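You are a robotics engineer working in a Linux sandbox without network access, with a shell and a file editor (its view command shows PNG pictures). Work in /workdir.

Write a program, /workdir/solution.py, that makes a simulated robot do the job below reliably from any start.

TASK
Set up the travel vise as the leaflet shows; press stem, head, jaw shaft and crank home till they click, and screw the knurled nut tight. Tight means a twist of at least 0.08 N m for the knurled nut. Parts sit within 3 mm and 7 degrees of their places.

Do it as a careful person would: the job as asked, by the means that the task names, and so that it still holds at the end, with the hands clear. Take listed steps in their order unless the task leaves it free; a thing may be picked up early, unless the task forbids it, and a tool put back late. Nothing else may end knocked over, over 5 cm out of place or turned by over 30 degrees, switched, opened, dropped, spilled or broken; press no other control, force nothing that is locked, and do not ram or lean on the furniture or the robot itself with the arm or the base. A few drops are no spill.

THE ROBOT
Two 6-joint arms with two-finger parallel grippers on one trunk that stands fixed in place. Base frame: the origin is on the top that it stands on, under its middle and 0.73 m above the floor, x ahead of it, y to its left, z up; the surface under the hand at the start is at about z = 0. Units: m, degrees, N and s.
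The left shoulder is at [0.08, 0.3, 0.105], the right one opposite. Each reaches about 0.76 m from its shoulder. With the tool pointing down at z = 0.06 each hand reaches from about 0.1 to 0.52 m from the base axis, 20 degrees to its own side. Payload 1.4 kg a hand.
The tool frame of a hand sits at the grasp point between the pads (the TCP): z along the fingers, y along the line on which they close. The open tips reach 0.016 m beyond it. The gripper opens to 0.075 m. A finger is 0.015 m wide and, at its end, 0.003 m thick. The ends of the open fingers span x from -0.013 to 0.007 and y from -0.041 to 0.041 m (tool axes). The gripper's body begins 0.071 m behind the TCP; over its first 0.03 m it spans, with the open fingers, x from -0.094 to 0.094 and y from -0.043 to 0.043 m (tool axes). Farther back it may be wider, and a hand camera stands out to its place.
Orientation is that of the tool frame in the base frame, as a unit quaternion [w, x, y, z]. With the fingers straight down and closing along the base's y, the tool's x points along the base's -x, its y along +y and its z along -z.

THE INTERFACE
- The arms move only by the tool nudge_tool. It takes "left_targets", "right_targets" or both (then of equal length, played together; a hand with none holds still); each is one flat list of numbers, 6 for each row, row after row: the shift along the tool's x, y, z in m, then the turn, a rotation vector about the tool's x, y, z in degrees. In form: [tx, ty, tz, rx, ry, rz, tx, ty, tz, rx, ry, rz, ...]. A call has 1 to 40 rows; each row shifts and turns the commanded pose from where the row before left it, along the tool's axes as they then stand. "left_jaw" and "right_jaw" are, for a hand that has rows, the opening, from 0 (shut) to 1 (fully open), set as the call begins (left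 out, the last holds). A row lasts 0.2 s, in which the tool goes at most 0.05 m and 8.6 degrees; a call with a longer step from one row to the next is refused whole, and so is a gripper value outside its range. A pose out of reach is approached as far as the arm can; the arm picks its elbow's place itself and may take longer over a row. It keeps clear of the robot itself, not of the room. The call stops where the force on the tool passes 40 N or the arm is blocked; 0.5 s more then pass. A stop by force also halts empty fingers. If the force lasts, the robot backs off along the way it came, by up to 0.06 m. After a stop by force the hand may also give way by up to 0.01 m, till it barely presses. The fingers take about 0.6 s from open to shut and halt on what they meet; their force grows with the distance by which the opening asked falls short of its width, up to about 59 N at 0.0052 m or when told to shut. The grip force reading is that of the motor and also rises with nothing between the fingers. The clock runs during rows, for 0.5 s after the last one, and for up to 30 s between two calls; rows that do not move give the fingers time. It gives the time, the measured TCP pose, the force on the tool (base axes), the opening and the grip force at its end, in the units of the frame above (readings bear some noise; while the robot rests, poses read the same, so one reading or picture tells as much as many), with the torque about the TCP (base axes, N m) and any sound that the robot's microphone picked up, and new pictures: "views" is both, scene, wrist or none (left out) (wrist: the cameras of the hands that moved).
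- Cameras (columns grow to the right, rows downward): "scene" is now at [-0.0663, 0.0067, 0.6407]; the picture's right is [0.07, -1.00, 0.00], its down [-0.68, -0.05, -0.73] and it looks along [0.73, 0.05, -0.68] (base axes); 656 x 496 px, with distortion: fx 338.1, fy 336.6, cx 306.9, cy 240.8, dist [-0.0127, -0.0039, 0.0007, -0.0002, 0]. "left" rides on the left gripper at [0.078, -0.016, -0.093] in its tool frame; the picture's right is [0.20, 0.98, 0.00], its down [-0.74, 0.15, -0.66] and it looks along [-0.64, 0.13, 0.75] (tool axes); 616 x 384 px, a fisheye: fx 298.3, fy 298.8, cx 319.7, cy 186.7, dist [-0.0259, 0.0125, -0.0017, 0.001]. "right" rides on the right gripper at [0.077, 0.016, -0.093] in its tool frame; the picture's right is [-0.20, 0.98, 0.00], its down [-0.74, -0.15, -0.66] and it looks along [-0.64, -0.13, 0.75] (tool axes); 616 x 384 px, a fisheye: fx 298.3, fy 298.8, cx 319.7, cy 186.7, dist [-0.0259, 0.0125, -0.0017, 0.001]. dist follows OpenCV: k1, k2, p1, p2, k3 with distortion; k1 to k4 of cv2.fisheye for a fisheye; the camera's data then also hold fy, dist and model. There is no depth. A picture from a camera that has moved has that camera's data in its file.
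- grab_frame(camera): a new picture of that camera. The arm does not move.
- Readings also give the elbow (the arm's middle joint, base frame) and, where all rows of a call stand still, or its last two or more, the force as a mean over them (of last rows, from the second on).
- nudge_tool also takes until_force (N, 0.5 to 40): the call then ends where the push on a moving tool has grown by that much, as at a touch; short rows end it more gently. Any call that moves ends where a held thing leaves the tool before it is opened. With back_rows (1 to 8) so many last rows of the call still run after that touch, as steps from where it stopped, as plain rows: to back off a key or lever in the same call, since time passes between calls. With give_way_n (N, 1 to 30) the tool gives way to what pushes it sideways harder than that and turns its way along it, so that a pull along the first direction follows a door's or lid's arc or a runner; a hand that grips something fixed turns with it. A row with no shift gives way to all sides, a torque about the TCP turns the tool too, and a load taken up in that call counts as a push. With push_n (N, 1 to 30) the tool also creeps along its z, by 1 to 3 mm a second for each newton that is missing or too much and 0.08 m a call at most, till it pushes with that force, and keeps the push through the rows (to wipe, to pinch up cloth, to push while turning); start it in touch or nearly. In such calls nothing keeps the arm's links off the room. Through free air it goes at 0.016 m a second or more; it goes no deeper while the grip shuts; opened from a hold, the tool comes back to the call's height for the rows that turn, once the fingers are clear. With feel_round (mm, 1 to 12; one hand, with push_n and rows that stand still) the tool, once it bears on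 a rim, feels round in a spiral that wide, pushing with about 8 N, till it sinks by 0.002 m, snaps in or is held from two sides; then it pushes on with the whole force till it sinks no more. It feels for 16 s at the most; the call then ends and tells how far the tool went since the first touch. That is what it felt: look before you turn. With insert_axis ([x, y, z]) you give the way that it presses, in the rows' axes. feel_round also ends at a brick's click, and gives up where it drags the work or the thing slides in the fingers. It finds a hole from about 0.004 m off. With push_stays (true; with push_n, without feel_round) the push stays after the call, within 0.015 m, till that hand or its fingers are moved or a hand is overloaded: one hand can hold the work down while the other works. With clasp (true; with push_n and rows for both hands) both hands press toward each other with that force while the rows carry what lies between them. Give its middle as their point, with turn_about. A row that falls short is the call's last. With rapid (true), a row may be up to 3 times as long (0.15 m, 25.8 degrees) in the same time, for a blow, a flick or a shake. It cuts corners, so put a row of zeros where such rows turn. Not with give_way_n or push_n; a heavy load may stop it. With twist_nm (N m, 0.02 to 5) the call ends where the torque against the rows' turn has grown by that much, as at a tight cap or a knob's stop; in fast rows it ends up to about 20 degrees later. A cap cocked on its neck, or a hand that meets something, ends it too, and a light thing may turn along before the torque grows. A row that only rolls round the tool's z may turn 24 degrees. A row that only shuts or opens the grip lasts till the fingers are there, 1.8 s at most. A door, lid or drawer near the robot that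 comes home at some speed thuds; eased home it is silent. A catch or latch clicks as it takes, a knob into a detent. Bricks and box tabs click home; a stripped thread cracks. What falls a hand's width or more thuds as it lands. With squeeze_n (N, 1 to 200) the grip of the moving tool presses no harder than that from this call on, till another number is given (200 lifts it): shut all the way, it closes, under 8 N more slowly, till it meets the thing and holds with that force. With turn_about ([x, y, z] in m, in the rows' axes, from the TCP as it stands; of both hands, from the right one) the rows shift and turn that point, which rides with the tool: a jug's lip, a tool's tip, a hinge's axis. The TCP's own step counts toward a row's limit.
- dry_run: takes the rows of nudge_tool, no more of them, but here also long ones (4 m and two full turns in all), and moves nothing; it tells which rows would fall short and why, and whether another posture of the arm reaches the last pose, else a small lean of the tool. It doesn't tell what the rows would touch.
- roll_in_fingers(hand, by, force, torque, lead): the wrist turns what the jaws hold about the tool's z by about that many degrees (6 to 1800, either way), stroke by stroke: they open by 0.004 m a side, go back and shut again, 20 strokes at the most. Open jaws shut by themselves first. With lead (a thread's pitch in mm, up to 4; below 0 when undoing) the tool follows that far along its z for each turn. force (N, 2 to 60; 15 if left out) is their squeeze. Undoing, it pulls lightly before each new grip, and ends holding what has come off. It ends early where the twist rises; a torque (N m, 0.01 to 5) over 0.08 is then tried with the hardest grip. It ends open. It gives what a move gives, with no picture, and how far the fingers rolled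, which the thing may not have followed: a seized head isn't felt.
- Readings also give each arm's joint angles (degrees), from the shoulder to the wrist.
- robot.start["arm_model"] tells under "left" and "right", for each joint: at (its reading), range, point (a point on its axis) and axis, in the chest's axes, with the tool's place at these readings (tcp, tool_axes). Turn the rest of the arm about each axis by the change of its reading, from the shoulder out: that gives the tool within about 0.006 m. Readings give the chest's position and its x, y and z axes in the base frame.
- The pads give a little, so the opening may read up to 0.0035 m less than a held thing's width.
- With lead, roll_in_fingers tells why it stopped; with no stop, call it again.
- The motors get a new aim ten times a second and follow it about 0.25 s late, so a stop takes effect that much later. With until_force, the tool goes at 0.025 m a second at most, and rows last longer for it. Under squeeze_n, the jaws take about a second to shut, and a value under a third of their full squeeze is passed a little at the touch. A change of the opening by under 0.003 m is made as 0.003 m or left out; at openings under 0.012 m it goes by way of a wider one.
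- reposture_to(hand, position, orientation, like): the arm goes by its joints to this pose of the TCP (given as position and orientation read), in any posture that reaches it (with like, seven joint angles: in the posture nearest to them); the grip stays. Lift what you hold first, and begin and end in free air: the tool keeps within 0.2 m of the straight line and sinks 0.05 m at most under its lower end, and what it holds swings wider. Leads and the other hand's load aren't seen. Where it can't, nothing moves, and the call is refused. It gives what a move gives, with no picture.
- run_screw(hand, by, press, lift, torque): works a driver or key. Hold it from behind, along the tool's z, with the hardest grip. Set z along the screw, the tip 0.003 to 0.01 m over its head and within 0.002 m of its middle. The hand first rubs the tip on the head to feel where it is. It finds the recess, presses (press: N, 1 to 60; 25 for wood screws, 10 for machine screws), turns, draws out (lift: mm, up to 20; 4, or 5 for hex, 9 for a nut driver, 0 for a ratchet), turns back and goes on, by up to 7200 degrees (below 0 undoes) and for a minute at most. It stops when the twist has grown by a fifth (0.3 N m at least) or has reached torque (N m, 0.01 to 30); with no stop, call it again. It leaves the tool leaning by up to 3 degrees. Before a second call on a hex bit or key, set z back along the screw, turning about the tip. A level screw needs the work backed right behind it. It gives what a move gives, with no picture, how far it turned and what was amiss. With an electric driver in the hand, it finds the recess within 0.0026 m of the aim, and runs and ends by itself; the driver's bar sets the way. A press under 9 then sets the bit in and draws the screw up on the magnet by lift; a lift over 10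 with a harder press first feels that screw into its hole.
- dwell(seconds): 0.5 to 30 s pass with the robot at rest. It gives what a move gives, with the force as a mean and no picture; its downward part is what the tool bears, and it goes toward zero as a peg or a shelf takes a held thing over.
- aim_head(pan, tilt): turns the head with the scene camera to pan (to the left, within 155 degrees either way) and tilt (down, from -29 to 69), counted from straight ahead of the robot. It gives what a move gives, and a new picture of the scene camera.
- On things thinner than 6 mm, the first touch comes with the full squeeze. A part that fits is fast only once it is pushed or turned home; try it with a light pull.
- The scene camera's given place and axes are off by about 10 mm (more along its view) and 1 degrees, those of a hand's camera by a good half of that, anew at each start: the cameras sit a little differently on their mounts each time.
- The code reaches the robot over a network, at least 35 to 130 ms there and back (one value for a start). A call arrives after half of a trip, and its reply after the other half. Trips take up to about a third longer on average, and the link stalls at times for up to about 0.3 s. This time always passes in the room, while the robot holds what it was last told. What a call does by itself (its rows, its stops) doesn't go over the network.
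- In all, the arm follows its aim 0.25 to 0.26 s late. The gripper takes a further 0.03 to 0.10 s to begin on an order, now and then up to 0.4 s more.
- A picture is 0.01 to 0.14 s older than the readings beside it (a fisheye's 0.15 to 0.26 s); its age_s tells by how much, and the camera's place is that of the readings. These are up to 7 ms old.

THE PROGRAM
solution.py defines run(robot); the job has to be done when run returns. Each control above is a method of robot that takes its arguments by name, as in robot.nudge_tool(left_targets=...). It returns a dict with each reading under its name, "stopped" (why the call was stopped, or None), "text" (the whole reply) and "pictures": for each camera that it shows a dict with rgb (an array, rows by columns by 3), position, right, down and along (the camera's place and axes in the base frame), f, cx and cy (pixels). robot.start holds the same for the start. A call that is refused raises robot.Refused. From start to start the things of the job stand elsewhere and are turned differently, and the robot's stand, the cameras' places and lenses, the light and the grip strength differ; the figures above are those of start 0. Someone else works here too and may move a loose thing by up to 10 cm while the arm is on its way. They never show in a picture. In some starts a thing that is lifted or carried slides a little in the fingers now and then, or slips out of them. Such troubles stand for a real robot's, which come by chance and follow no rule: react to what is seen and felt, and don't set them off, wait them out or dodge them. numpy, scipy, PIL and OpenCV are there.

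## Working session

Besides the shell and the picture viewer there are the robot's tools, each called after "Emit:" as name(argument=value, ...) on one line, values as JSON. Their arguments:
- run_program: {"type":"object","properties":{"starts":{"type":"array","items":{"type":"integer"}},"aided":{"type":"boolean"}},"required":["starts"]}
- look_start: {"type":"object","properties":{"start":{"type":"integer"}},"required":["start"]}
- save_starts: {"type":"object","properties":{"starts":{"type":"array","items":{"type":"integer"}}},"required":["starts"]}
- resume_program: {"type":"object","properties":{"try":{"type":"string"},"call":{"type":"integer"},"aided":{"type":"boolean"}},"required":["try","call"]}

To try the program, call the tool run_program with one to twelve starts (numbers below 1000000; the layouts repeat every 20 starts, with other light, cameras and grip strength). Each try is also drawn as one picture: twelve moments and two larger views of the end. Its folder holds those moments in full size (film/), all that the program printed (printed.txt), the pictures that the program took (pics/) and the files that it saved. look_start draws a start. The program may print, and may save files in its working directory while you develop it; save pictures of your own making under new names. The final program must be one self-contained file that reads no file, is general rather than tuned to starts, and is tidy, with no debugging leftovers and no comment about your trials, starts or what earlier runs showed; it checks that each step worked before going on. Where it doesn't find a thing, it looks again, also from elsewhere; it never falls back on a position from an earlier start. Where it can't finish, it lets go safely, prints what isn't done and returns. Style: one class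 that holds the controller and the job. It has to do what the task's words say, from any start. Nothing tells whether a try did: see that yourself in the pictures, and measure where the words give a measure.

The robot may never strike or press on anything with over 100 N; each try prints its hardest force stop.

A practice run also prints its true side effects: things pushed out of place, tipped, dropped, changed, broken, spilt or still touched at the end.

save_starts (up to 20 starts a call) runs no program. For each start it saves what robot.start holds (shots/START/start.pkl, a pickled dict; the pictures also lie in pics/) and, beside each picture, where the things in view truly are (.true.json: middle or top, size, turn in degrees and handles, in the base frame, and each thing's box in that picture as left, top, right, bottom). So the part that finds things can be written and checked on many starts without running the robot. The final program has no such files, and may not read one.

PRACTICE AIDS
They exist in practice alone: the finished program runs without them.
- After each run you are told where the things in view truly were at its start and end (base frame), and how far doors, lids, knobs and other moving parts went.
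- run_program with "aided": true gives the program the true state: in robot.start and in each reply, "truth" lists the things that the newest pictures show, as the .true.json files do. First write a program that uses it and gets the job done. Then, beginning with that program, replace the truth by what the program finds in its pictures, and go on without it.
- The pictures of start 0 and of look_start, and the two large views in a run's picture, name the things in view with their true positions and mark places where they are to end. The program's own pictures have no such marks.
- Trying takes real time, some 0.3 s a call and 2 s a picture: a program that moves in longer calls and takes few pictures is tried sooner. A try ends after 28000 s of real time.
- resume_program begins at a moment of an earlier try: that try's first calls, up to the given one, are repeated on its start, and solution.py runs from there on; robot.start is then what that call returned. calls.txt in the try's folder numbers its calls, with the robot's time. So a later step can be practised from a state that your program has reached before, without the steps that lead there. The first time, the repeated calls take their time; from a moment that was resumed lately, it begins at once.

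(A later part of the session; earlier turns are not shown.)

```bash
cd /workdir && cat src/e_find.py src/f_grips.py
```

```text
# ---------------------------------------------------------------- finding things

REGION = np.array([[0.07, -0.62], [0.68, 0.52]])
LOOKOUTS = np.array([*itertools.product((0.2, 0.36, 0.52), (0, -0.18, 0.18, -0.36, 0.34), [0]),
                     (0.07, 0.15, 0), (0.07, -0.15, 0)])
TUMBLED = 8
SPHERE = [turn(Z, 137.5 * k)[:3, :3] @ turn(Y, np.arccos((k - 19.5) / 20) / DEG)[:3, 2] for k in range(40)]


def resting(name, up):
    """A thing's model, and its pose when it rests on the table with this direction up."""
    rotation = Rotation.align_vectors([Z], [unit(np.array(up, float))])[0].as_matrix()
    return Record(shape=MODELS[name], pose=pose(rotation, -Z * (MODELS[name].corners @ rotation[2]).min()), stand=None)


def standing(name, stand):
    """The same for a thing in its stand."""
    return Record(shape=model(MODELS[name].solids + MODELS[stand].solids), pose=resting(stand, Z).pose, stand=stand)


def looks(colour, anchor, area, period, stances, knocked=()):
    """How a thing shows: a colour, a point (mm) that has it, the least area (mm2) of it there, the turn after which
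    it looks the same, the ways in which it is laid out, and the ways in which it may lie after a fall."""
    return Record(colour=colour, anchor=np.array(anchor) * MM, area=area, period=period, stances=stances,
                  knocked=list(knocked))


LOOKS = {
    'pedestal': looks(DARK, (35, 0, 8), 900, 360, [resting('pedestal', Z)]),
    'screen': looks(BLUE, (0, 0, 9), 100, 360, [resting('screen', Z)],
                    [resting('screen', up) for up in ((0.45, -0.89, 0), (-0.45, 0.89, 0), (0, 0.69, -0.73), -Y)]),
    'rest': looks(RED, (0, 0, 9), 100, 360, [resting('rest', Z)],
                  [resting('rest', up) for up in ((-0.05, 0.98, 0.19), (-0.05, -0.98, 0.19), (0.21, 0, -0.98))]),
    'shaft': looks(BRASS, (35, 0, 0), 40, 360, [standing('shaft', 'cradle')], [resting('shaft', Z)]),
    'stem': looks(RED, (0, 0, 90), 10, 360, [standing('stem', 'holder')], [resting('stem', X)]),
    'head': looks(DARK, (0, 0, -5), 200, 360, [resting('head', up) for up in (Y, -Y, Z)],
                  [resting('head', up) for up in (X, -X, (-0.85, 0, 0.52), (0.91, 0, 0.42))]),
    'crank': looks(BRASS, (-7, 0, 0), 50, 360, [resting('crank', up) for up in ((0, 1, 0.125), (0, -1, 0.125), -X)],
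                   [resting('crank', (0.96, 0, -0.27))]),
    'sleeve': looks(BRASS, (0, 0, 18), 100, 90, [resting('sleeve', Z)], [resting('sleeve', X)]),
    'nut': looks(BRASS, (0, 0, 7), 40, 1, [resting('nut', Z)], [resting('nut', X), resting('nut', -Z)]),
}


def table_spread(world, anchor, degrees, millimetres, lean):
    """The covariance of a thing that may turn about a point and slide on the table."""
    to_own = adjoint(shift(anchor) @ pose(world[:3, :3].T))
    return to_own @ spread([lean, lean, degrees], [millimetres, millimetres, lean]) @ to_own.T


def detect(view, camera, look, stances, others, wanted, tries, lean):
    """Looks for a thing wherever its colour shows, at the places on the table that are wanted. Gives the fits,
    best first; their worth is raised where holes show, and lowered where the colour reaches beyond the thing."""
    mask = maps_of(view, 0)[ORIENTATIONS + look.colour] > 0.3
    every = mask.sum() // 15000 + 1
    patches = cv2.connectedComponents(mask.astype(np.uint8))[1][mask][::every]
    rays = rays_of(view, np.argwhere(mask)[::every, ::-1].astype(float))
    keep = np.nonzero(in_picture(view, rays) & (rays @ camera[2, :3] < -0.2))[0]
    height = max(carry(stance.pose, look.anchor)[2] for stance in stances)
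    keep = keep[~hidden(rays[keep] * ((height - camera[2, 3]) / (rays[keep] @ camera[2, :3]))[:, None], others)]
    rays, patches = rays[keep], patches[keep]
    back, guesses = inverse(camera), []
    step, places, tips = 15, 80, np.outer((-5, 0, 5), Z * DEG)
    if lean >= TUMBLED:
        step, places, tips = 30, 12, np.random.default_rng(0).uniform(-17, 17, (80, 3)) * DEG
    for stance in stances:
        anchor = carry(stance.pose, look.anchor)
        points = carry(camera, rays * ((anchor[2] - camera[2, 3]) / (rays @ camera[2, :3]))[:, None])
        points = points[wanted(points[:, :2])]
        cells, member = np.unique(np.floor(points[:, :2] / max(0.04, 0.12 * camera[2, 3])), axis=0, return_inverse=True)
        period = look.period if abs(stance.pose[2, 2]) > 0.9 else 360
        for cell in range(len(cells)):
            spots = points[member.ravel() == cell]
            middle = spots.mean(0)
            distance = np.linalg.norm(middle - camera[:3, 3])
            if len(spots) * every * (distance / view.focal[0]) ** 2 < look.area * MM ** 2:
                continue
            moves = np.array([np.r_[tip, spot - middle] for tip in tips for spot in spots[::len(spots) // places + 1]])
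            for yaw in range(0, period, step):
                world = shift(middle) @ turn(Z, yaw) @ shift(-anchor) @ stance.pose
                seen = outline(view, stance.shape, back @ world)
                if seen.share > 0.5 and seen.lengths.sum() > 15:
                    twists = moves @ adjoint(inverse(world) @ shift(middle)).T
                    value = scores(view, 1 if distance > 0.3 else 2, probes(view, seen, back @ world, 50), twists)
                    guesses.append((value.max(), stance, world @ from_twist(twists[value.argmax()])))
    fits, taken = [], []
    for _, stance, world in sorted(guesses, key=lambda guess: -guess[0]):
        near = [other for other in taken if gap(other @ shift(look.anchor), world @ shift(look.anchor))[0] < 0.02]
        if len(near) > tries / 2 or any(gap(other, world)[1] < 20 for other in near):
            continue
        taken.append(world)
        covariance = table_spread(world, look.anchor, 7, max(lean, 4), lean)
        twist, _ = search(view, stance.shape, back @ world, covariance, others, particles=400)
        fit = refine(view, stance.shape, back @ world, covariance, twist, others)
        if fit is not None and fit.seen.share > 0.5:
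            inside = hidden(2 * rays, [screen_of(stance.shape.solids, fit.place, 1.5 * fit.place[2, 3] / view.focal[0])])
            touched = np.isin(patches, patches[inside])
            fit.stance = stance
            shadowy = view.fisheye and look.colour == DARK
            beyond = 1 - inside.sum() / max(touched.sum(), 1)
            fit.worth = quality(fit) + 0.25 * fit.holes - (0.1 if shadowy else 0.3) * beyond
            fits.append(fit)
        if len(taken) == tries:
            break
    return sorted(fits, key=lambda fit: -fit.worth)


def find_leaflets(view, camera, others):
    """The poses of the boards that stand behind the parts."""
    back, shape, fits = inverse(camera), MODELS['leaflet'], []
    for x, y in itertools.product((0.47, 0.55, 0.63), np.arange(-0.4, 0.7, 0.07)):
        covariance = spread([0.7, 0.7, 2], [30, 25, 4])
        twist, value = search(view, shape, back @ shift([x, y, 0]), covariance, others, particles=300)
        if value > 0.5:
            fit = refine(view, shape, back @ shift([x, y, 0]), covariance, twist, others)
            if quality(fit) > 0.6 and fit.seen.share > 0.4:
                fits.append(fit)
    found = []
    for fit in sorted(fits, key=lambda fit: -quality(fit)):
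        if all(gap(fit.place, other.place)[0] > 0.42 for other in found):
            found.append(fit)
    return found


def find_clutter(view, camera, others):
    """Obstacles for whatever else stands out from the table: a prism over each patch, as high as it can be."""
    step = 2.5 * MM
    grid = np.stack(np.meshgrid(*(np.arange(a, b, step) for a, b in REGION.T), [0], indexing='ij'), -1)[:, :, 0]
    points = carry(inverse(camera), grid)
    top = sample(cv2.GaussianBlur(view.rgb, (0, 0), 0.8), project(view, points))
    covered = hidden(points.reshape(-1, 3), others).reshape(top.shape[:2]) | ~in_picture(view, points)
    bare = cv2.dilate(covered.astype(np.uint8), np.ones((5, 5), np.uint8)) == 0
    usual = cv2.medianBlur(top.astype(np.uint8), 41)[::12, ::12][bare[::12, ::12]]
    tones, surfaces = (np.log(colours + 15.0) @ (np.eye(3) - 0.2) for colours in (top, usual))
    odd = bare & (KDTree(surfaces).query(tones)[0] > 0.17)
    count, patches = cv2.connectedComponents(cv2.morphologyEx(odd.astype(np.uint8), cv2.MORPH_OPEN, np.ones((3, 3))))
    found = []
    for patch in (grid[patches == k] for k in range(1, count)):
        away = np.linalg.norm(patch[:, :2] - camera[:2, 3], axis=1)
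        height = min(np.ptp(away) * camera[2, 3] / away.max(), 0.045)
        if 12 < len(patch) < 3000:
            found.append(([solid(np.vstack([patch, patch + height * Z]) / MM, DARK)], np.eye(4), 2 * MM))
    return found


# ---------------------------------------------------------------- grips and fits

PAD = np.array([0, 0, 9]) * MM
WIDEST = 0.075
LEANS = {'crank': 40, 'nut': 30, 'rest': 20, 'screen': 20, 'sleeve': 20, 'head': 10}
STEEPEST = {'stem': 35, 'sleeve': 48, 'nut': 23}
HANDLES = {'pedestal': [(0, 0, 20)], 'rest': [(0, 0, 7), (45, 0, 2), (100, 0, 2)],
           'screen': [(0, 0, 7), (45, 22, 2), (92, 46, 50)], 'shaft': [(17, 0, 0), (-25, 0, 0), (48, 0, 0)],
           'stem': [(0, 0, 56), (0, 0, 20), (0, 0, 92)]}
WEIGHTS = {'pedestal': 7.5, 'stem': 0.8, 'sleeve': 0.8, 'shaft': 0.8}


def balls(solids, slacks):
    """Balls (centre, radius) that cover the solids and stand out from each by its slack (mm) at most."""
    found = []
    for s, slack in zip(solids, np.broadcast_to(slacks, len(solids)) * MM):
        low, high = s.corners.min(0), s.corners.max(0)
        step = max(slack, (np.prod(high - low) / 2500) ** (1 / 3))
        grid = np.array(list(itertools.product(*(np.linspace(a, b, int((b - a) / step) + 3) for a, b in zip(low, high)))))
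        points = np.vstack([grid[depth_in([s], grid) > -1e-6], s.corners])
        radii = depth_in([s], points) + slack
        covers = cdist(points, points) <= radii[:, None]
        bare = np.ones(len(points), bool)
        while bare.any():
            best = np.argmax(covers[:, bare].sum(1))
            found.append(np.r_[points[best], radii[best]])
            bare &= ~covers[best]
    return np.array(found)


FINGER_BALLS = balls(FINGERS[1], [2, 5, 8])
LINK_BALLS = {hand: {k: balls(solids, 9 if k == 6 else 16) for k, solids in LINKS[hand].items()} for hand in LINKS}
HULLS = {name: MODELS[name].corners[ConvexHull(MODELS[name].corners).vertices] for name in LOOKS}
LOAD_BALLS = {name: balls(MODELS[name].solids, 7 if name == 'pedestal' else 3) for name in LOOKS}


def hand_balls(hand, opening):
    finger_balls = FINGER_BALLS + [0, opening / 2, 0, 0]
    return np.vstack([LINK_BALLS[hand][6], finger_balls, finger_balls * [1, -1, 1, 1]])


def distance_to(solids, place, spheres, reach=0.06):
    """The least distance between solids and each of a stack of sets of balls, up to a reach."""
    centres, radii = carry(inverse(place), spheres[..., :3]), spheres[..., 3]
    least = np.full(radii.shape, reach)
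    for s in solids:
        outside = np.maximum(s.corners.min(0) - centres, centres - s.corners.max(0))
        near = outside.max(-1) < radii + reach
        apart = np.maximum(np.linalg.norm(np.maximum(outside[near], 0), axis=1) - 1e-9, -depth_in([s], centres[near]))
        least[near] = np.minimum(least[near], apart - radii[near])
    return least.min(-1)


def grips(name, *pinches):
    """The tool's poses in a part's frame for pinches: a point, the directions across, the width, a cost, and how far
    the pads stay short of the point (all in mm)."""
    found = []
    face = np.array([(x, 0, z) for z in np.arange(-10, 16.5, 2) for x in np.linspace(7, max(0.88 * z - 18.4, -28), 9)])
    face[:, 0] = np.minimum(face[:, 0], 7) * MM
    face[:, 2] *= MM
    for point, directions, width, cost, shallow in pinches:
        for across, sign, angle in itertools.product(directions, (1, -1), range(0, 360, 10)):
            start = Rotation.align_vectors([sign * across, Z if abs(across[2]) < 0.9 else X], [Y, Z], [1e3, 1])[0]
            tool = pose(start.as_matrix(), np.array(point) * MM) @ turn(Y, angle) @ shift(-PAD - shallow * MM * Z)
            pads = carry(tool, np.vstack([face + k * Y * width * MM / 2 for k in (1, -1)]))
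            found.append((tool, width * MM, cost, depth_in(MODELS[name].solids, pads).max() < 0.6 * MM))
    poses, widths, costs, fitting = map(np.array, zip(*found))
    return Record(poses=poses[fitting], widths=widths[fitting], costs=costs[fitting])


def loose_grips(name, world):
    """Pinches from all sides on a part as it lies. They need not fit its faces, and one finger may come to it first."""
    shape, found = MODELS[name], []
    handles = np.array(HANDLES.get(name, [shape.middle / MM])) * MM
    for k, yaw, lean, tilt in itertools.product(range(len(handles)), range(0, 360, 15), range(110, 251, 10), (0, -12, 12)):
        point = carry(world, handles[k])
        tool = shift(point) @ turn(Z, yaw + heading(world)) @ turn(Y, lean) @ turn(X, tilt) @ shift(-PAD)
        points = carry(inverse(tool) @ world, shape.points)
        across = points[(np.abs(points[:, 0] + 0.01) < 0.022) & (points[:, 2] < 0.02), 1]
        for aside in (0, -0.01, 0.01) if len(across) else ():
            width, grip = np.ptp(across) + 2 * abs(aside), tool @ shift(((across.min() + across.max()) / 2 + aside) * Y)
            tips = np.array(list(itertools.product((-0.004, 0.007), (-width / 2 - 0.008, width / 2 + 0.008), [0.016])))
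            grip[2, 3] += max(min(3 * MM, 0.6 * point[2]) - carry(grip, tips)[:, 2].min(), 0)
            if width < WIDEST - 0.012 and carry(grip, tips)[:, 2].reshape(2, 2).min(0).max() < 1.6 * point[2]:
                found.append((inverse(world) @ grip, width, abs(tilt) / 8 + width / 0.02 + (k > 0), handles[k]))
    poses, widths, costs, handles = map(np.array, zip(*found or [(np.eye(4), 0, np.inf, 0 * X)]))
    return Record(poses=poses, widths=widths, costs=costs, handles=handles)


def overturned(name, ups):
    """By how many degrees a part with these of its directions up is turned from the ways in which it is laid out."""
    usual = np.array([stance.pose[2, :3] for stance in LOOKS[name].stances])
    return np.arccos(np.clip(ups @ usual.T, -1, 1)).min(-1) / DEG


def steep(name, poses):
    """Whether grips come from above enough to press a part home or to turn it."""
    return poses[..., 2, 2] < -np.cos(STEEPEST[name] * DEG)


def around(axis, first, angles):
    return [turn(axis, angle)[:3, :3] @ first for angle in angles]


LEVEL = around(Z, X, range(0, 180, 15))
GRIPS = {
    'pedestal': grips('pedestal', ((0, 0, 19), (X,), 30, 0, 0), ((0, 0, 19), around(Z, X, (-10, 10)), 30, 0.5, 0)),
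    'stem': grips('stem', ((0, 0, 68), (X, Y), 10, 0, 0), ((0, 0, 98), (X, Y), 10, 0.5, 0),
                  *(((k, 0, z), (Y,), 10, 1.5, 0) for k in (5, 6.5) for z in (68, 98))),
    'sleeve': grips('sleeve', ((0, 0, 22), LEVEL, 22, 0, 0), ((2, 0, 22), (Y,), 22, 1, 0)),
    'rest': grips('rest', ((0, 0, 10.5), (Y,), 22, 0, 0), ((0, 0, 14), (X,), 22, 2, 0)),
    'screen': grips('screen', ((0, 0, 10.5), (Y,), 22, 0, 0), ((0, 0, 14), (X,), 22, 2, 0),
                    ((85, 46.3, 52), (Y,), 3.6, 2, 0)),
    'head': grips('head', ((0, 0, -1), (Y,), 22, 0, 1.5), ((1.5, 0, 0), (X,), 41, 0.5, 1.5)),
    'shaft': grips('shaft', *(((17, 0, 0) + 3.5 * up, (np.cross(up, X),), 14, 0, 0)
                              for up in around(X, Z, range(-30, 31, 15))), ((34.6, 0, 0), (Y,), 18, 0.5, 0)),
    'crank': grips('crank', ((-8, 0, 0), (Y,), 20, 0, 2.5), ((-6.9, 0, 0), (X,), 13.8, 1, 2.5),
                   *(((-6.5, 1.3 * k, -13.9), (unit(Z - 0.125 * k * Y),), 47.8, 1, 2.5) for k in (1, -1))),
    'nut': grips('nut', ((0, 0, 11), LEVEL, 18, 0, 0), ((3, 0, 7), (Y,), 18, 2, 0), ((0, 0, 1.5), (Y,), 18, 2, 0),
                 ((0, 0, 12.5), (Y,), 18, 2, 0)),
}


def fit_on(parent, seat, way, travel, mouth, clicks=False, turns=1):
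    """Where (mm) a part sits on another, the way and the travel by which it gets there, the point of it that meets
    the other first, whether it clicks, and in how many turns about its way it may sit."""
    return Record(parent=parent, seats=[shift(np.array(seat) * MM) @ turn(way, k * 360 / turns) for k in range(turns)],
                  way=way, travel=travel * MM, mouth=np.array(mouth) * MM, clicks=clicks)


FITS = {
    'stem': fit_on('pedestal', (0, 0, 10), -Z, 22, (0, 0, 0), True, 4),
    'sleeve': fit_on('pedestal', (0, 0, 32), -Z, 90, (0, 0, 0), False, 4),
    'rest': fit_on('pedestal', (0, 0, 68.5), -Z, 53.5, (0, 0, 0)),
    'screen': fit_on('pedestal', (0, 0, 82), -Z, 40, (0, 0, 0)),
    'head': fit_on('pedestal', (0, 0, 134), -Z, 15.8, (0, 0, -27.8), True),
    'shaft': fit_on('head', (22, 0, 0), -X, 51.3, (-51.3, 0, 0), True, 24),
    'crank': fit_on('head', (-21, 0, 0), X, 8.3, (0, 0, 0), True),
    'nut': fit_on('head', (0, 0, 10.3), -Z, 7.9, (0, 0, 0), False, 12),
}
BRACING = {'shaft': Record(hand='left', part='head', width=22, lean=15),
           'crank': Record(hand='right', part='shaft', width=18, lean=55)}
STROKE, SHORTEST_STROKE, TIGHT = 140, 60, 0.08
```

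```bash
cd /workdir && sed -n 1,290p src/g_class.py
```

```text
# ---------------------------------------------------------------- the robot and the job

EYES = {'left': 'left eye', 'right': 'right eye', 'scene': 'scene eye'}
PLAY = np.radians([0.06, 0.1, 0.1, 0.15, 0.15, 0.15])
PARKED = {'left': np.radians([25, -25, 95, 75, 90, 0]), 'right': np.radians([-25, -25, 95, 75, 90, 0])}
SITE = shift([0.185, -0.06, 0]) @ turn(Z, -76)
WORK_ROOM = [box((-135, 190), (-60, 60), (0, 100), DARK)]
HOVER, LIFT, HOME, PLATE, ALOOF, REGRIP = 0.04, 0.03, 0.005, 0.0085, 0.02, 3.0
STANDS = ('holder', 'cradle')
FLEX, STRONGEST, SURE, DOUBTFUL = 0.25 * MM, 32, 0.56, 0.47


class ViseBuilder:
    """Keeps a filtered picture of the arms and the parts, plans and drives the arms, and does the job.
    A step that fails raises RuntimeError."""

    def __init__(self, robot):
        self.robot, self.now = robot, robot.start
        self.things, self.arms, self.slots = {}, {}, {}
        self.covariance = np.zeros((0, 0))
        self.random = np.random.default_rng(0)
        self.clutter, self.misleading, self.done, self.fumbled = [], [], [], set()
        self.site, self.helper, self.steady_aim, self.move, self.clicked = SITE, None, None, None, set()
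        self.staged, self.last_places = {name: [] for name in LOOKS}, {}
        self.penalties = {name: np.zeros((len(HANDS), len(grips.poses))) for name, grips in GRIPS.items()}
        for hand in HANDS:
            data = robot.start['arm_model'][hand]
            base = (np.array(robot.start['chest position']) + data['point'][0]) * [1, 1, 0]
            q = angles_for(base, self.tool_reading(hand))
            lens = view_of(robot.start['pictures'][hand])
            self.arms[hand] = Record(base=base, limits=np.radians(data['range'])[JOINTS].T, q=q, aim=q, trim=np.zeros(6),
                                     offset=np.zeros(6), play=np.zeros(6), opening=WIDEST, burden=0, lens=lens,
                                     trail=[])
            self.reset((hand, 'offset'), np.diag(np.radians([0.5, 0.6, 0.7, 2.2, 2.2, 2.2]) ** 2))
            self.reset((hand, 'play'), np.diag(PLAY ** 2))
            mount = inverse(self.tool_reading(hand)) @ lens.read
            self.attach(EYES[hand], hand, mount, spread(0.35, [3.5, 3.5, 7]))

    # ------------------------------------------------------------ what is known

    def tool_reading(self, hand):
        rotation = Rotation.from_quat(np.roll(self.now[hand + '_orientation'], -1)).as_matrix()
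        return pose(rotation, self.now[hand + '_position'])

    def reset(self, key, covariance):
        """Gives six states of the filter a new covariance, tied to no others."""
        if key not in self.slots:
            self.slots[key] = slice(len(self.covariance), len(self.covariance) + 6)
            self.covariance = np.pad(self.covariance, (0, 6))
        slot = self.slots[key]
        self.covariance[slot], self.covariance[:, slot] = 0, 0
        self.covariance[slot, slot] = covariance

    def attach(self, name, parent, local, covariance):
        self.things[name] = Record(parent=parent, local=local, rough=False, laid=False)
        self.reset(name, covariance)

    def angles(self, hand):
        arm = self.arms[hand]
        return arm.q + arm.offset + arm.play

    def world(self, name):
        if name is None:
            return np.eye(4)
        if name in HANDS:
            return tool_at(self.arms[name].base, self.angles(name))
        return self.world(self.things[name].parent) @ self.things[name].local

    def sensitivity(self, name):
        """How the filter's states move a thing, as a twist in the base frame."""
        if name in self.things:
            rows = self.sensitivity(self.things[name].parent)
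            rows[:, self.slots[name]] = adjoint(self.world(name))
            return rows
        rows = np.zeros((6, len(self.covariance)))
        if name in HANDS:
            for kind in ('offset', 'play'):
                rows[:, self.slots[name, kind]] = jacobian(self.arms[name].base, self.angles(name))
        return rows

    def relative(self, name, frame):
        """How the filter's states move a thing against a frame, as a twist in its own."""
        return adjoint(inverse(self.world(name))) @ (self.sensitivity(name) - self.sensitivity(frame))

    def doubt(self, name, frame):
        rows = self.relative(name, frame)
        return rows @ self.covariance @ rows.T

    def update(self, rows, information, pull):
        """The filter's step for a measurement in information form."""
        cross = self.covariance @ rows.T
        gain = cross @ np.linalg.inv(np.eye(6) + information @ rows @ cross)
        change = gain @ pull
        self.covariance -= gain @ information @ cross.T
        self.covariance = (self.covariance + self.covariance.T) / 2
        for key, thing in self.things.items():
            thing.local = thing.local @ from_twist(change[self.slots[key]])
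        for hand, arm in self.arms.items():
            arm.offset = arm.offset + change[self.slots[hand, 'offset']]
            arm.play = arm.play + change[self.slots[hand, 'play']]

    def absorb(self, name, eye, fit):
        """Takes a fit into the filter, trusting it no further than the models are exact."""
        twist = to_twist(inverse(self.world(name)) @ self.world(eye) @ fit.place)
        middle = np.average(fit.seen.points, axis=0, weights=fit.seen.weights)
        toward = inverse(fit.place)[:3, 3] - middle
        distance, size = np.linalg.norm(toward), np.linalg.norm(fit.seen.points - middle, axis=1).mean()
        floor = spread(0.1 + 0.4 * MM * distance / size / DEG / 0.1, 0.8 * distance)
        floor[3:, 3:] += np.outer(toward, toward) * (0.002 + 0.15 * MM / size) ** 2
        floor = adjoint(shift(middle)) @ floor @ adjoint(shift(middle)).T
        soften = np.linalg.inv(np.eye(6) + fit.information @ floor)
        self.update(self.relative(name, eye), soften @ fit.information, soften @ (fit.information @ twist + fit.pull))

    def lay(self, name, world, degrees, millimetres):
        """Notes that a part rests on the table, in the stance that is nearest to a pose."""
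        look = LOOKS[name]
        stance = max(look.stances + look.knocked, key=lambda stance: stance.pose[2, :3] @ world[2, :3])
        level = turn(Z, heading(world @ inverse(stance.pose))) @ stance.pose
        level[:2, 3] += (carry(world, look.anchor) - carry(level, look.anchor))[:2]
        level[2, 3] += self.ground(carry(level, MODELS[name].middle)[None, :2])[0] if name in self.fumbled else 0
        lean = 0.2 if abs(stance.pose[2, 2]) > 0.99 or name == 'head' else 1.5
        covariance = table_spread(level, look.anchor, degrees, millimetres, max(lean, self.askew(name)))
        if stance.stand and stance.stand not in self.things:
            self.attach(stance.stand, None, level, covariance)
            self.attach(name, stance.stand, np.eye(4), spread(0.4, 0.5))
        else:
            self.attach(name, None, level, covariance)
        self.things[name].laid = True

    def askew(self, name):
        """By how many degrees and mm a part may be off its stance; one that has fallen may lean on something."""
        return np.clip(60 * MODELS[name].radius, 1, 4) if name in self.fumbled else 0.1

    def ground(self, points):
        """The height on which a fallen part rests at each of these places: the table's, or the pedestal's."""
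        if 'pedestal' not in self.done or 'pedestal' not in self.things:
            return np.zeros(len(points))
        own = carry(inverse(self.world('pedestal')), np.c_[points, np.full(len(points), PLATE / 2)])
        return PLATE * (depth_in(MODELS['pedestal'].solids, own) > 0)

    def forget(self, name):
        """Drops what is known of a part, and of the stand that it is in."""
        parent = self.things.pop(name).parent
        if parent in STANDS:
            del self.things[parent]

    def loosen(self, name, covariance):
        self.covariance[self.slots[name], self.slots[name]] += covariance

    def reframe(self, name, change):
        """Turns the model of a part into a pose that looks the same."""
        slot, back = self.slots[name], adjoint(inverse(change))
        self.things[name].local = self.things[name].local @ change
        self.covariance[slot] = back @ self.covariance[slot]
        self.covariance[:, slot] = self.covariance[:, slot] @ back.T

    def held(self, hand):
        return next((name for name in LOOKS if name in self.things and self.things[name].parent == hand), None)

    def rough(self, name):
        """Whether a thing, or what stands in it, has been seen only from afar."""
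        return any(thing.rough for key, thing in self.things.items() if name in (key, thing.parent))

    def bodies(self):
        return [name for name in self.things if name not in EYES.values() and self.located(name)]

    def located(self, name):
        return name in (None, *HANDS) or name in self.things and self.located(self.things[name].parent)

    def shape(self, name):
        return MODELS[name.split()[0]]

    def arm_solids(self, hand, parked=False):
        frames = chain(self.arms[hand].base, PARKED[hand] if parked else self.angles(hand))
        return [(solids, frames[k]) for k, solids in LINKS[hand].items()] + [
            (FINGERS[side], frames[6] @ shift(side * Y * self.arms[hand].opening / 2)) for side in (1, -1)]

    # ------------------------------------------------------------ seeing

    def picture(self, camera):
        return view_of(self.robot.grab_frame(camera=camera)['pictures'][camera])

    def screens(self, camera, target=None, eye=None):
        """All that may hide a thing from a camera."""
        back = inverse(self.world(EYES[camera]) if eye is None else eye)
        found = [screen_of(MAST, back, 5 * MM)] if camera == 'scene' else []
        for hand in HANDS:
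            solids = self.arm_solids(hand)
            if hand == camera:
                own = inverse(self.things[EYES[hand]].local) @ inverse(self.world(hand))
                found += [screen_of(s[:1] if s is LINKS[hand][6] else s, own @ at, 0.7 * MM) for s, at in solids[-3:]]
            else:
                found += [screen_of(s, back @ at, (6 if camera == 'scene' else 2) * MM) for s, at in solids]
        return found + [screen_of(self.shape(name).solids, back @ self.world(name),
                                  3 * MM if camera == 'scene' and target not in self.things else -0.3 * MM)
                        for name in self.bodies() if name != target
                        and not (name in STANDS and target in self.things and self.things[target].rough)]

    def track(self, view, camera, name):
        """Fits a known thing. True if it is there, False if it should show and doesn't, None if it is out of sight."""
        eye, shape, others = EYES[camera], self.shape(name), self.screens(camera, name)
        prior = inverse(self.world(eye)) @ self.world(name)
        seen = outline(view, shape, prior, others)
        if seen.weights.sum() < 50 or seen.share < 0.2:
            return None
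        parent, extra = self.things[name].parent, np.zeros((6, 6))
        covariance = self.doubt(name, eye) + spread(0.3, 0.4)
        fit = match(view, shape, prior, covariance, others)
        if quality(fit) < 0.78 and name in LOOKS and parent in (None, *HANDS):
            pads = adjoint(inverse(self.things[name].local) @ shift(PAD))
            loose = (pads @ spread([6, 8, 4], [4, 1, 4]) @ pads.T if parent else
                     table_spread(self.world(name), LOOKS[name].anchor, 8, 6, self.askew(name)))
            moved = match(view, shape, prior, covariance + loose, others)
            if quality(moved) > max(quality(fit) + 0.06, SURE + 0.04):
                fit, extra = moved, loose
        if quality(fit) < DOUBTFUL:
            return False if seen.share > 0.5 else None
        if quality(fit) < SURE and np.greater(gap(prior, fit.place), (2.5 * MM, 3)).any():
            return None
        self.loosen(name, extra)
        self.absorb(name, eye, fit)
        return True

    def look(self, camera, *first, view=None):
        """Takes a picture and fits all that is known and near. Gives the picture, with what was seen in it."""
        view = view or self.picture(camera)
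        eye = self.world(EYES[camera])[:3, 3]
        near = [name for name in self.bodies() if name in LOOKS and not self.rough(name)
                and (camera == 'scene' or np.linalg.norm(self.world(name)[:3, 3] - eye) < 0.3)]
        near.sort(key=lambda name: -self.shape(name).radius)
        view.seen = {name: self.track(view, camera, name) for name in dict.fromkeys([*first, *near])}
        return view

    def calibrate(self, hand):
        """Finds how the hand's camera sits from how it sees the open fingers."""
        view, eye = self.arms[hand].lens, EYES[hand]
        shape, prior = open_fingers(self.now[hand + '_gripper_width']), inverse(self.things[eye].local)
        fit = match(view, shape, prior, self.doubt(hand, eye), particles=2500)
        if quality(fit) > SURE:
            self.absorb(hand, eye, fit)

    def spot(self, view, camera, name, near=0 * X, reach=1.0, knocked=False):
        """Looks for a part in a picture, within a reach of a place, and notes where it is."""
        def wanted(points):
            chosen = ((points > REGION[0] - [0.13 * knocked, 0]) & (points < REGION[1])).all(-1)
            chosen &= np.linalg.norm(points - near[:2], axis=1) < reach
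            chosen &= (self.ground(points) == height) | (not knocked)
            for place in [place for wrong, place in self.misleading if wrong == name and camera == 'scene']:
                chosen &= np.linalg.norm(points - place[:2], axis=1) > 0.025
            return chosen
        look, eye, known = LOOKS[name], EYES[camera], self.things.get(name)
        stances = [stance for stance in look.stances if stance.stand not in self.things or known and known.parent]
        fits, knocked = [], knocked or not stances
        for height in (0, PLATE)[:1 + knocked]:
            fits += detect(view, shift(-height * Z) @ self.world(eye), look, stances + knocked * look.knocked,
                           self.screens(camera, name), wanted, 14 if knocked else 8, max(self.askew(name), 1.5))
        fit = max(fits, key=lambda fit: fit.worth, default=None)
        if not fit or fit.worth < (0.5 if camera == 'scene' else SURE):
            return False
        fit.world = self.world(eye) @ fit.place
        if not known or np.greater(gap(self.world(name), fit.world), (0.03, 12)).any():
            if known:
                self.forget(name)
            self.lay(name, fit.world, 20, 30)
            spots = carry(fit.world, fit.stance.shape.spots) * [1, 1, 0] + 2 * MM * Z
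            self.clutter = [item for item in self.clutter if (depth_in(item[0], spots) > 0).mean() < 0.15]
        self.absorb(name, eye, fit)
        self.things[name].rough = np.linalg.norm(fit.place[:3, 3]) > 0.27
        if self.things[name].rough:
            self.loosen(self.things[name].parent or name, table_spread(fit.world, look.anchor, 3, 2, self.askew(name)))
        return True

    def overview(self):
        """Parks the arms and finds the leaflets and the parts from above."""
        for hand in HANDS:
            self.calibrate(hand)
        rise = {hand: [arm.q, arm.q + np.radians([0, -15, 0, 0, 0, 0]), PARKED[hand]] for hand, arm in self.arms.items()}
        self.drive({hand: self.rows_along(hand, path) for hand, path in rise.items()})
        view = view_of(self.robot.aim_head(pan=0, tilt=52)['pictures']['scene'])
        self.attach(EYES['scene'], None, view.read, spread(0.5, [5, 5, 10]))
        for k, fit in enumerate(find_leaflets(view, view.read, self.screens('scene'))):
            world = view.read @ fit.place
            level = shift(world[:3, 3] * [1, 1, 0]) @ turn(Z, heading(world))
            self.attach(f'leaflet {k}', None, level, spread([0.2, 0.5, 3], [30, 30, 1]))
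            self.absorb(f'leaflet {k}', EYES['scene'], fit)
        for name in LOOKS:
            self.spot(view, 'scene', name)
        self.clutter = find_clutter(view, self.world(EYES['scene']), self.screens('scene'))

    # ------------------------------------------------------------ driving
```

```bash
cd /workdir && sed -n 290,530p src/g_class.py
```

```text
    # ------------------------------------------------------------ driving

    def drive(self, paths, **options):
        """Sends the arms through commanded joint angles, one row for each, or more where a step is too long."""
        paths = {hand: self.spaced(hand, path) for hand, path in paths.items()}
        count = max(map(len, paths.values()))
        for first in range(0, count, 40):
            rows, parts = {}, {}
            for hand, path in paths.items():
                arm = self.arms[hand]
                parts[hand] = [arm.aim] + [path[min(k, len(path) - 1)] for k in range(first, min(first + 40, count))]
                tools = tool_at(arm.base, np.array(parts[hand]))
                twists = np.array([to_twist(inverse(a) @ b) for a, b in zip(tools, tools[1:])])
                rows[hand + '_targets'] = np.c_[twists[:, 3:], twists[:, :3] / DEG].ravel().tolist()
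            self.note(self.robot.nudge_tool(**rows, **options))
            for hand, part in parts.items():
                self.arms[hand].aim = part[-1]
            if self.now['stopped'] or 'out of reach' in self.now['text']:
                for hand in paths:
                    self.arms[hand].aim, self.arms[hand].trim = self.arms[hand].q, np.zeros(6)
                raise RuntimeError(self.now['stopped'] or 'a pose was out of reach')

    def spaced(self, hand, path):
        arm, rows = self.arms[hand], []
        path = np.clip(path, *(arm.limits + [[DEG / 2], [-DEG / 2]]))
        for a, b in zip([arm.aim, *path], path):
            size = np.max(np.divide(gap(tool_at(arm.base, a), tool_at(arm.base, b)), (0.049, 8.5)))
            rows += list(np.linspace(a, b, 2 if size < 1 else int(2 * size) + 2)[1:])
        return rows

    def note(self, reply):
        """Takes in the readings. The joints' play is drawn anew as far as they have moved. Along its shaft, the vise
        goes with a hand that steadies it."""
        if self.steady_aim is not None:
            before, self.now = carry(self.tool_reading(self.helper), PAD), reply
            vise = self.things['pedestal']
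            vise.local = vise.local @ shift(X * (vise.local[:3, 0] @ (carry(self.tool_reading(self.helper), PAD) - before)))
        self.now = reply
        if re.search('heard:.*(snap|click)', reply['text']):
            self.clicked.update(filter(None, map(self.held, HANDS)))
        for hand, arm in self.arms.items():
            q, slot = angles_for(arm.base, self.tool_reading(hand)), self.slots[hand, 'play']
            kept = np.exp(-np.abs(q - arm.q).max() / (12 * DEG))
            self.covariance[slot] *= kept
            self.covariance[:, slot] *= kept
            self.covariance[slot, slot] += (1 - kept ** 2) * np.diag(PLAY ** 2)
            arm.q, arm.play, arm.opening = q, arm.play * kept, reply[hand + '_gripper_width']
        for name in self.bodies():
            self.loosen(name, spread(0.02, 0.02))

    def rows_along(self, hand, corners, pace=1.0):
        """Rows through corners in joint space, slow at the ends of each stretch."""
        rows = []
        for a, b in zip(corners, corners[1:]):
            tools = tool_at(self.arms[hand].base, np.linspace(a, b, 21))
            steps = np.array([gap(s, t) for s, t in zip(tools, tools[1:])]).max(0) * 20
            count = int(max(steps[0] / 0.045, steps[1] / 8, np.abs(b - a).max() / (10 * DEG)) / pace * 1.3) + 2
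            t = np.arange(1, count + 1) / count
            rows += list(a + np.outer(t - 0.28 * np.sin(2 * np.pi * t) / (2 * np.pi), b - a)) + [b]
        return rows

    def give(self, hand, q, force, point):
        """The angles by which the soft joints give under a force at a point of the tool."""
        base = self.arms[hand].base
        return jacobian(base, q).T @ np.r_[np.cross(carry(tool_at(base, q), point), force), force] / STIFFNESS

    def command(self, hand, q):
        """The command that brings the joints to these angles with the load that the hand bears."""
        arm, name = self.arms[hand], self.held(hand)
        sag = self.give(hand, q, -arm.burden * Z, carry(self.things[name].local, MODELS[name].middle)) if name else 0
        return q - arm.offset - arm.play + arm.trim - sag

    def command_for(self, hand, tool):
        return self.command(hand, angles_for(self.arms[hand].base, tool))

    def line(self, hand, tool, step=0.012):
        """Rows that take the tool straight to a pose."""
        arm = self.arms[hand]
        start, end = tool_at(arm.base, np.array([arm.aim, self.command_for(hand, tool)]))
        twist = to_twist(inverse(start) @ end)
        count = int(max(np.linalg.norm(twist[3:]) / step, np.linalg.norm(twist[:3]) / (5 * DEG))) + 1
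        return angles_for(arm.base, np.array([start @ from_twist(twist * (k + 1) / count) for k in range(count)]))

    def glide(self, hand, tool, step=0.012, gain=0.5):
        """Goes straight to a pose, and trims the next command by a share of the miss. Gives the miss, as a twist."""
        arm = self.arms[hand]
        self.drive({hand: self.line(hand, tool, step)})
        arm.trim = np.clip(arm.trim + gain * (angles_for(arm.base, tool) - self.angles(hand)), -4 * DEG, 4 * DEG)
        return to_twist(inverse(tool) @ self.world(hand))

    def settle(self, hand, tool, within=0.8 * MM, tries=6):
        for k in range(tries):
            miss = self.glide(hand, tool, gain=0.7 if k < 2 else 0.5)
            if np.linalg.norm(miss[3:]) < within and np.linalg.norm(miss[:3]) < 700 * within * DEG:
                return

    def set_jaw(self, hand, opening, **options):
        self.drive({hand: [self.arms[hand].aim]}, **{hand + '_jaw': min(opening / WIDEST, 1.0)}, **options)

    # ------------------------------------------------------------ planning

    def obstacles(self, hand, skip=()):
        """Solids that an arm has to keep clear of, each with its pose and an extra margin. If the other arm is to be
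        skipped, it counts as parked."""
        found = [(self.shape(name).solids, self.world(name), 6 * MM if self.rough(name) else 0)
                 for name in self.bodies() if name not in skip and self.things[name].parent != hand]
        other, margin = other_hand(hand), 4 * MM if self.steady_aim is not None else 15 * MM
        found += [(solids, place, margin) for solids, place in self.arm_solids(other, other in skip)]
        return found + [(MAST, np.eye(4), ALOOF)]

    def clearance(self, hand, q, opening, obstacles, load=None, floor=0):
        """How far an arm stays from the table, the obstacles and itself, for each of a stack of joint angles.
        A load is a part's name and its pose in the hand; the table counts as lower by the floor."""
        frames = chain(self.arms[hand].base, q)
        sets = {**LINK_BALLS[hand], 6: hand_balls(hand, opening)}
        if load:
            sets[6] = np.vstack([sets[6], np.c_[carry(load[1], LOAD_BALLS[load[0]][:, :3]), LOAD_BALLS[load[0]][:, 3]]])
        spheres = {k: np.concatenate([b[:, :3] @ frames[:, k, :3, :3].transpose(0, 2, 1) + frames[:, k, None, :3, 3],
                                      np.broadcast_to(b[:, 3:], (len(q), len(b), 1))], -1) for k, b in sets.items()}
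        moving = np.concatenate([spheres[k] for k in (1, 2, 3, 6)], 1)
        least = (moving[..., 2] - moving[..., 3]).min(1) + floor
        for solids, place, margin in obstacles:
            corners = carry(place, np.vstack([s.corners for s in solids]))
            reach = moving[..., 3:] + margin + 0.03
            near = ((moving[..., :3] > corners.min(0) - reach) & (moving[..., :3] < corners.max(0) + reach)).all(-1)
            if near.any():
                apart = distance_to(solids, place, moving[near][:, None], margin + 0.03) - margin
                np.minimum.at(least, np.nonzero(near)[0], apart)
        for k in (0, 1):
            own = (spheres[6][..., :3] - frames[:, k, None, :3, 3]) @ frames[:, k, :3, :3]
            apart = distance_to(LINKS[hand][k], np.eye(4), np.concatenate([own, spheres[6][..., 3:]], -1))
            least = np.minimum(least, apart - ALOOF)
        wrist = np.linalg.norm(frames[:, 5, :2, 3] - self.arms[hand].base[:2], axis=1)
        return np.minimum(np.minimum(least, wrist - 0.04), 0.03)

    def strain(self, hand, tools):
        """A cost for each of a stack of tool poses: it grows near the joints' ends and where the hand's body is low."""
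        arm = self.arms[hand]
        q = angles_for(arm.base, tools) - arm.offset
        room = np.minimum(q - arm.limits[0], arm.limits[1] - q) / DEG
        room[..., 2] = np.minimum(room[..., 2], q[..., 2] / DEG - 22)
        corners = np.vstack([s.corners for s in LINKS[hand][6]])
        lowest = (tools[..., 2, :3] @ corners.T).min(-1) + tools[..., 2, 3]
        wrist = np.linalg.norm(tools[..., :2, 3] - tools[..., :2, :3] @ TIP - arm.base[:2], axis=-1)
        cost = (ramp(room, 22, 0) ** 2).sum(-1) + 1.5 * ramp(lowest, 0.055, 0.01) + 2 * ramp(wrist, 0.14, 0.07)
        return np.where((room.min(-1) > 2.5) & (lowest > 0.012) & (wrist > 0.07), cost, np.inf)

    def load(self, hand):
        name = self.held(hand)
        return name and (name, self.things[name].local)

    def route(self, hand, goal, opening, margin, effort):
        """Corners in joint space of a clear way to the goal: straight, by raised places, or found by random trees
        with an effort. A load is carried low."""
        arm, obstacles, load = self.arms[hand], self.obstacles(hand) + self.clutter, self.load(hand)
        ends = np.array([self.angles(hand), goal])
        places, rooms = tool_at(arm.base, ends)[:, :3, 3], self.clearance(hand, ends, opening, obstacles, load)
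        known, bounds = {}, arm.limits + np.radians([[4, 4, 25, 4, 12, 4], [-4, -4, -4, -4, -12, -4]])
        if rooms[1] < -3 * MM:
            return None

        def clear(a, b):
            key = a.tobytes(), b.tobytes()
            if key not in known:
                q = np.linspace(a, b, int(np.abs(b - a).max() / (3 * DEG)) + 4)
                away = np.linalg.norm(tool_at(arm.base, q)[:, None, :3, 3] - places, axis=2)
                needed = np.minimum((rooms - 2 * MM + 0.15 * away).min(1), margin)
                known[key] = all((self.clearance(hand, q[k::3], opening, obstacles, load) >= needed[k::3]).all()
                                 for k in range(3))
            return known[key]

        def raised(q):
            tool = tool_at(arm.base, q)
            tools = np.array([shift(up * Z) @ tool @ shift(-back * Z)
                              for up, back in ((0.04, 0), (0, 0.05), (0.09, 0), (0, 0.11), (0.07, 0.06), (0.16, 0))])
            options = [*angles_for(arm.base, tools), *(q - np.radians([0, k, 0, 0, 0, 0]) for k in (15, 30))]
            return [[q]] + [[q, option] for option in np.clip(options, *bounds)]

        def length(path):
            steps = np.abs(np.diff(path, axis=0) * [1, 1, 1, 0.6, 0.6, 0.4]).max(1) + 0.15
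            return steps.sum() + (4 * tool_at(arm.base, np.array(path))[:, 2, 3].max() if load else 0)

        def passes(path):
            legs = list(zip(path, path[1:]))
            return all(clear(a, b) for a, b in legs[:1] + legs[::-1])

        trees = [raised(q) for q in ends]
        trees[0] += [[ends[0], *arm.trail[:k + 1]] for k in range(len(arm.trail))]
        path = next(filter(passes, sorted((a + b[::-1] for a, b in itertools.product(*trees)), key=length)), None)
        trees = path or [list(filter(passes, tree)) for tree in trees]
        for k in range(0 if path else effort):
            middle = (ends[k % 2], ends.mean(0), PARKED[hand])[k % 3]
            target = np.clip(middle + self.random.normal(size=6) * 30 * DEG, *bounds)
            branch = min(trees[k % 2], key=lambda branch: np.linalg.norm(branch[-1] - target))
            stride = min(self.random.uniform(0.1, 0.9), np.linalg.norm(target - branch[-1]))
            q = branch[-1] + stride * unit(target - branch[-1])
            if not (load and tool_at(arm.base, q)[2, 3] > 0.2 + k / 2000) and clear(branch[-1], q):
                trees[k % 2].append(branch + [q])
                facing = min(trees[1 - k % 2], key=lambda branch: np.linalg.norm(branch[-1] - q))
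                if clear(q, facing[-1]):
                    path = (branch + [q] + facing[::-1])[::1 - 2 * (k % 2)]
                    break
        corners = path and path[:1]
        while path and len(path) > 1:
            path = path[next((k for k in range(len(path) - 1, 1, -1) if clear(path[0], path[k])), 1):]
            corners.append(path[0])
        return corners

    def way_to(self, hand, goal, opening, effort=600, needed=True):
        """A route, or None; the other arm is parked first if it is idle and in the way. One that is needed may be
        narrow."""
        other, width = other_hand(hand), opening or self.arms[hand].opening
        idle = goal is not PARKED[hand] and not self.held(other) and other != self.helper
        crowd = [(solids, place, 0.04) for solids, place in self.arm_solids(other)]
        path = None
        if not idle or self.clearance(hand, goal[None], width, crowd, self.load(hand), floor=1) > 0.02:
            path = self.route(hand, goal, width, 0.016, 0 if idle else effort)
        if path is None and idle:
            self.park(other)
            path = self.route(hand, goal, width, 0.016, effort)
        return path or needed and self.route(hand, goal, width, 0.005, 2 * effort)

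    def follow(self, hand, path, opening):
        arm = self.arms[hand]
        corners = [arm.aim] + [self.command(hand, q) for q in path[1:]]
        arm.trail = path[-2::-1]
        jaw = {} if opening is None else {hand + '_jaw': min(opening / WIDEST, 1.0)}
        self.drive({hand: self.rows_along(hand, corners, 0.6 if self.held(hand) else 0.9)}, **jaw)

    def travel(self, hand, goal, opening=None):
        """Takes an arm to joint angles, or its tool to a pose."""
        path = self.way_to(hand, angles_for(self.arms[hand].base, goal) if goal.ndim == 2 else goal, opening)
        if not path:
            raise RuntimeError(f'the {hand} arm found no clear way')
        self.follow(hand, path, opening)

    def park(self, hand):
        if np.abs(self.angles(hand) - PARKED[hand]).max() > 8 * DEG:
            self.travel(hand, PARKED[hand])
```

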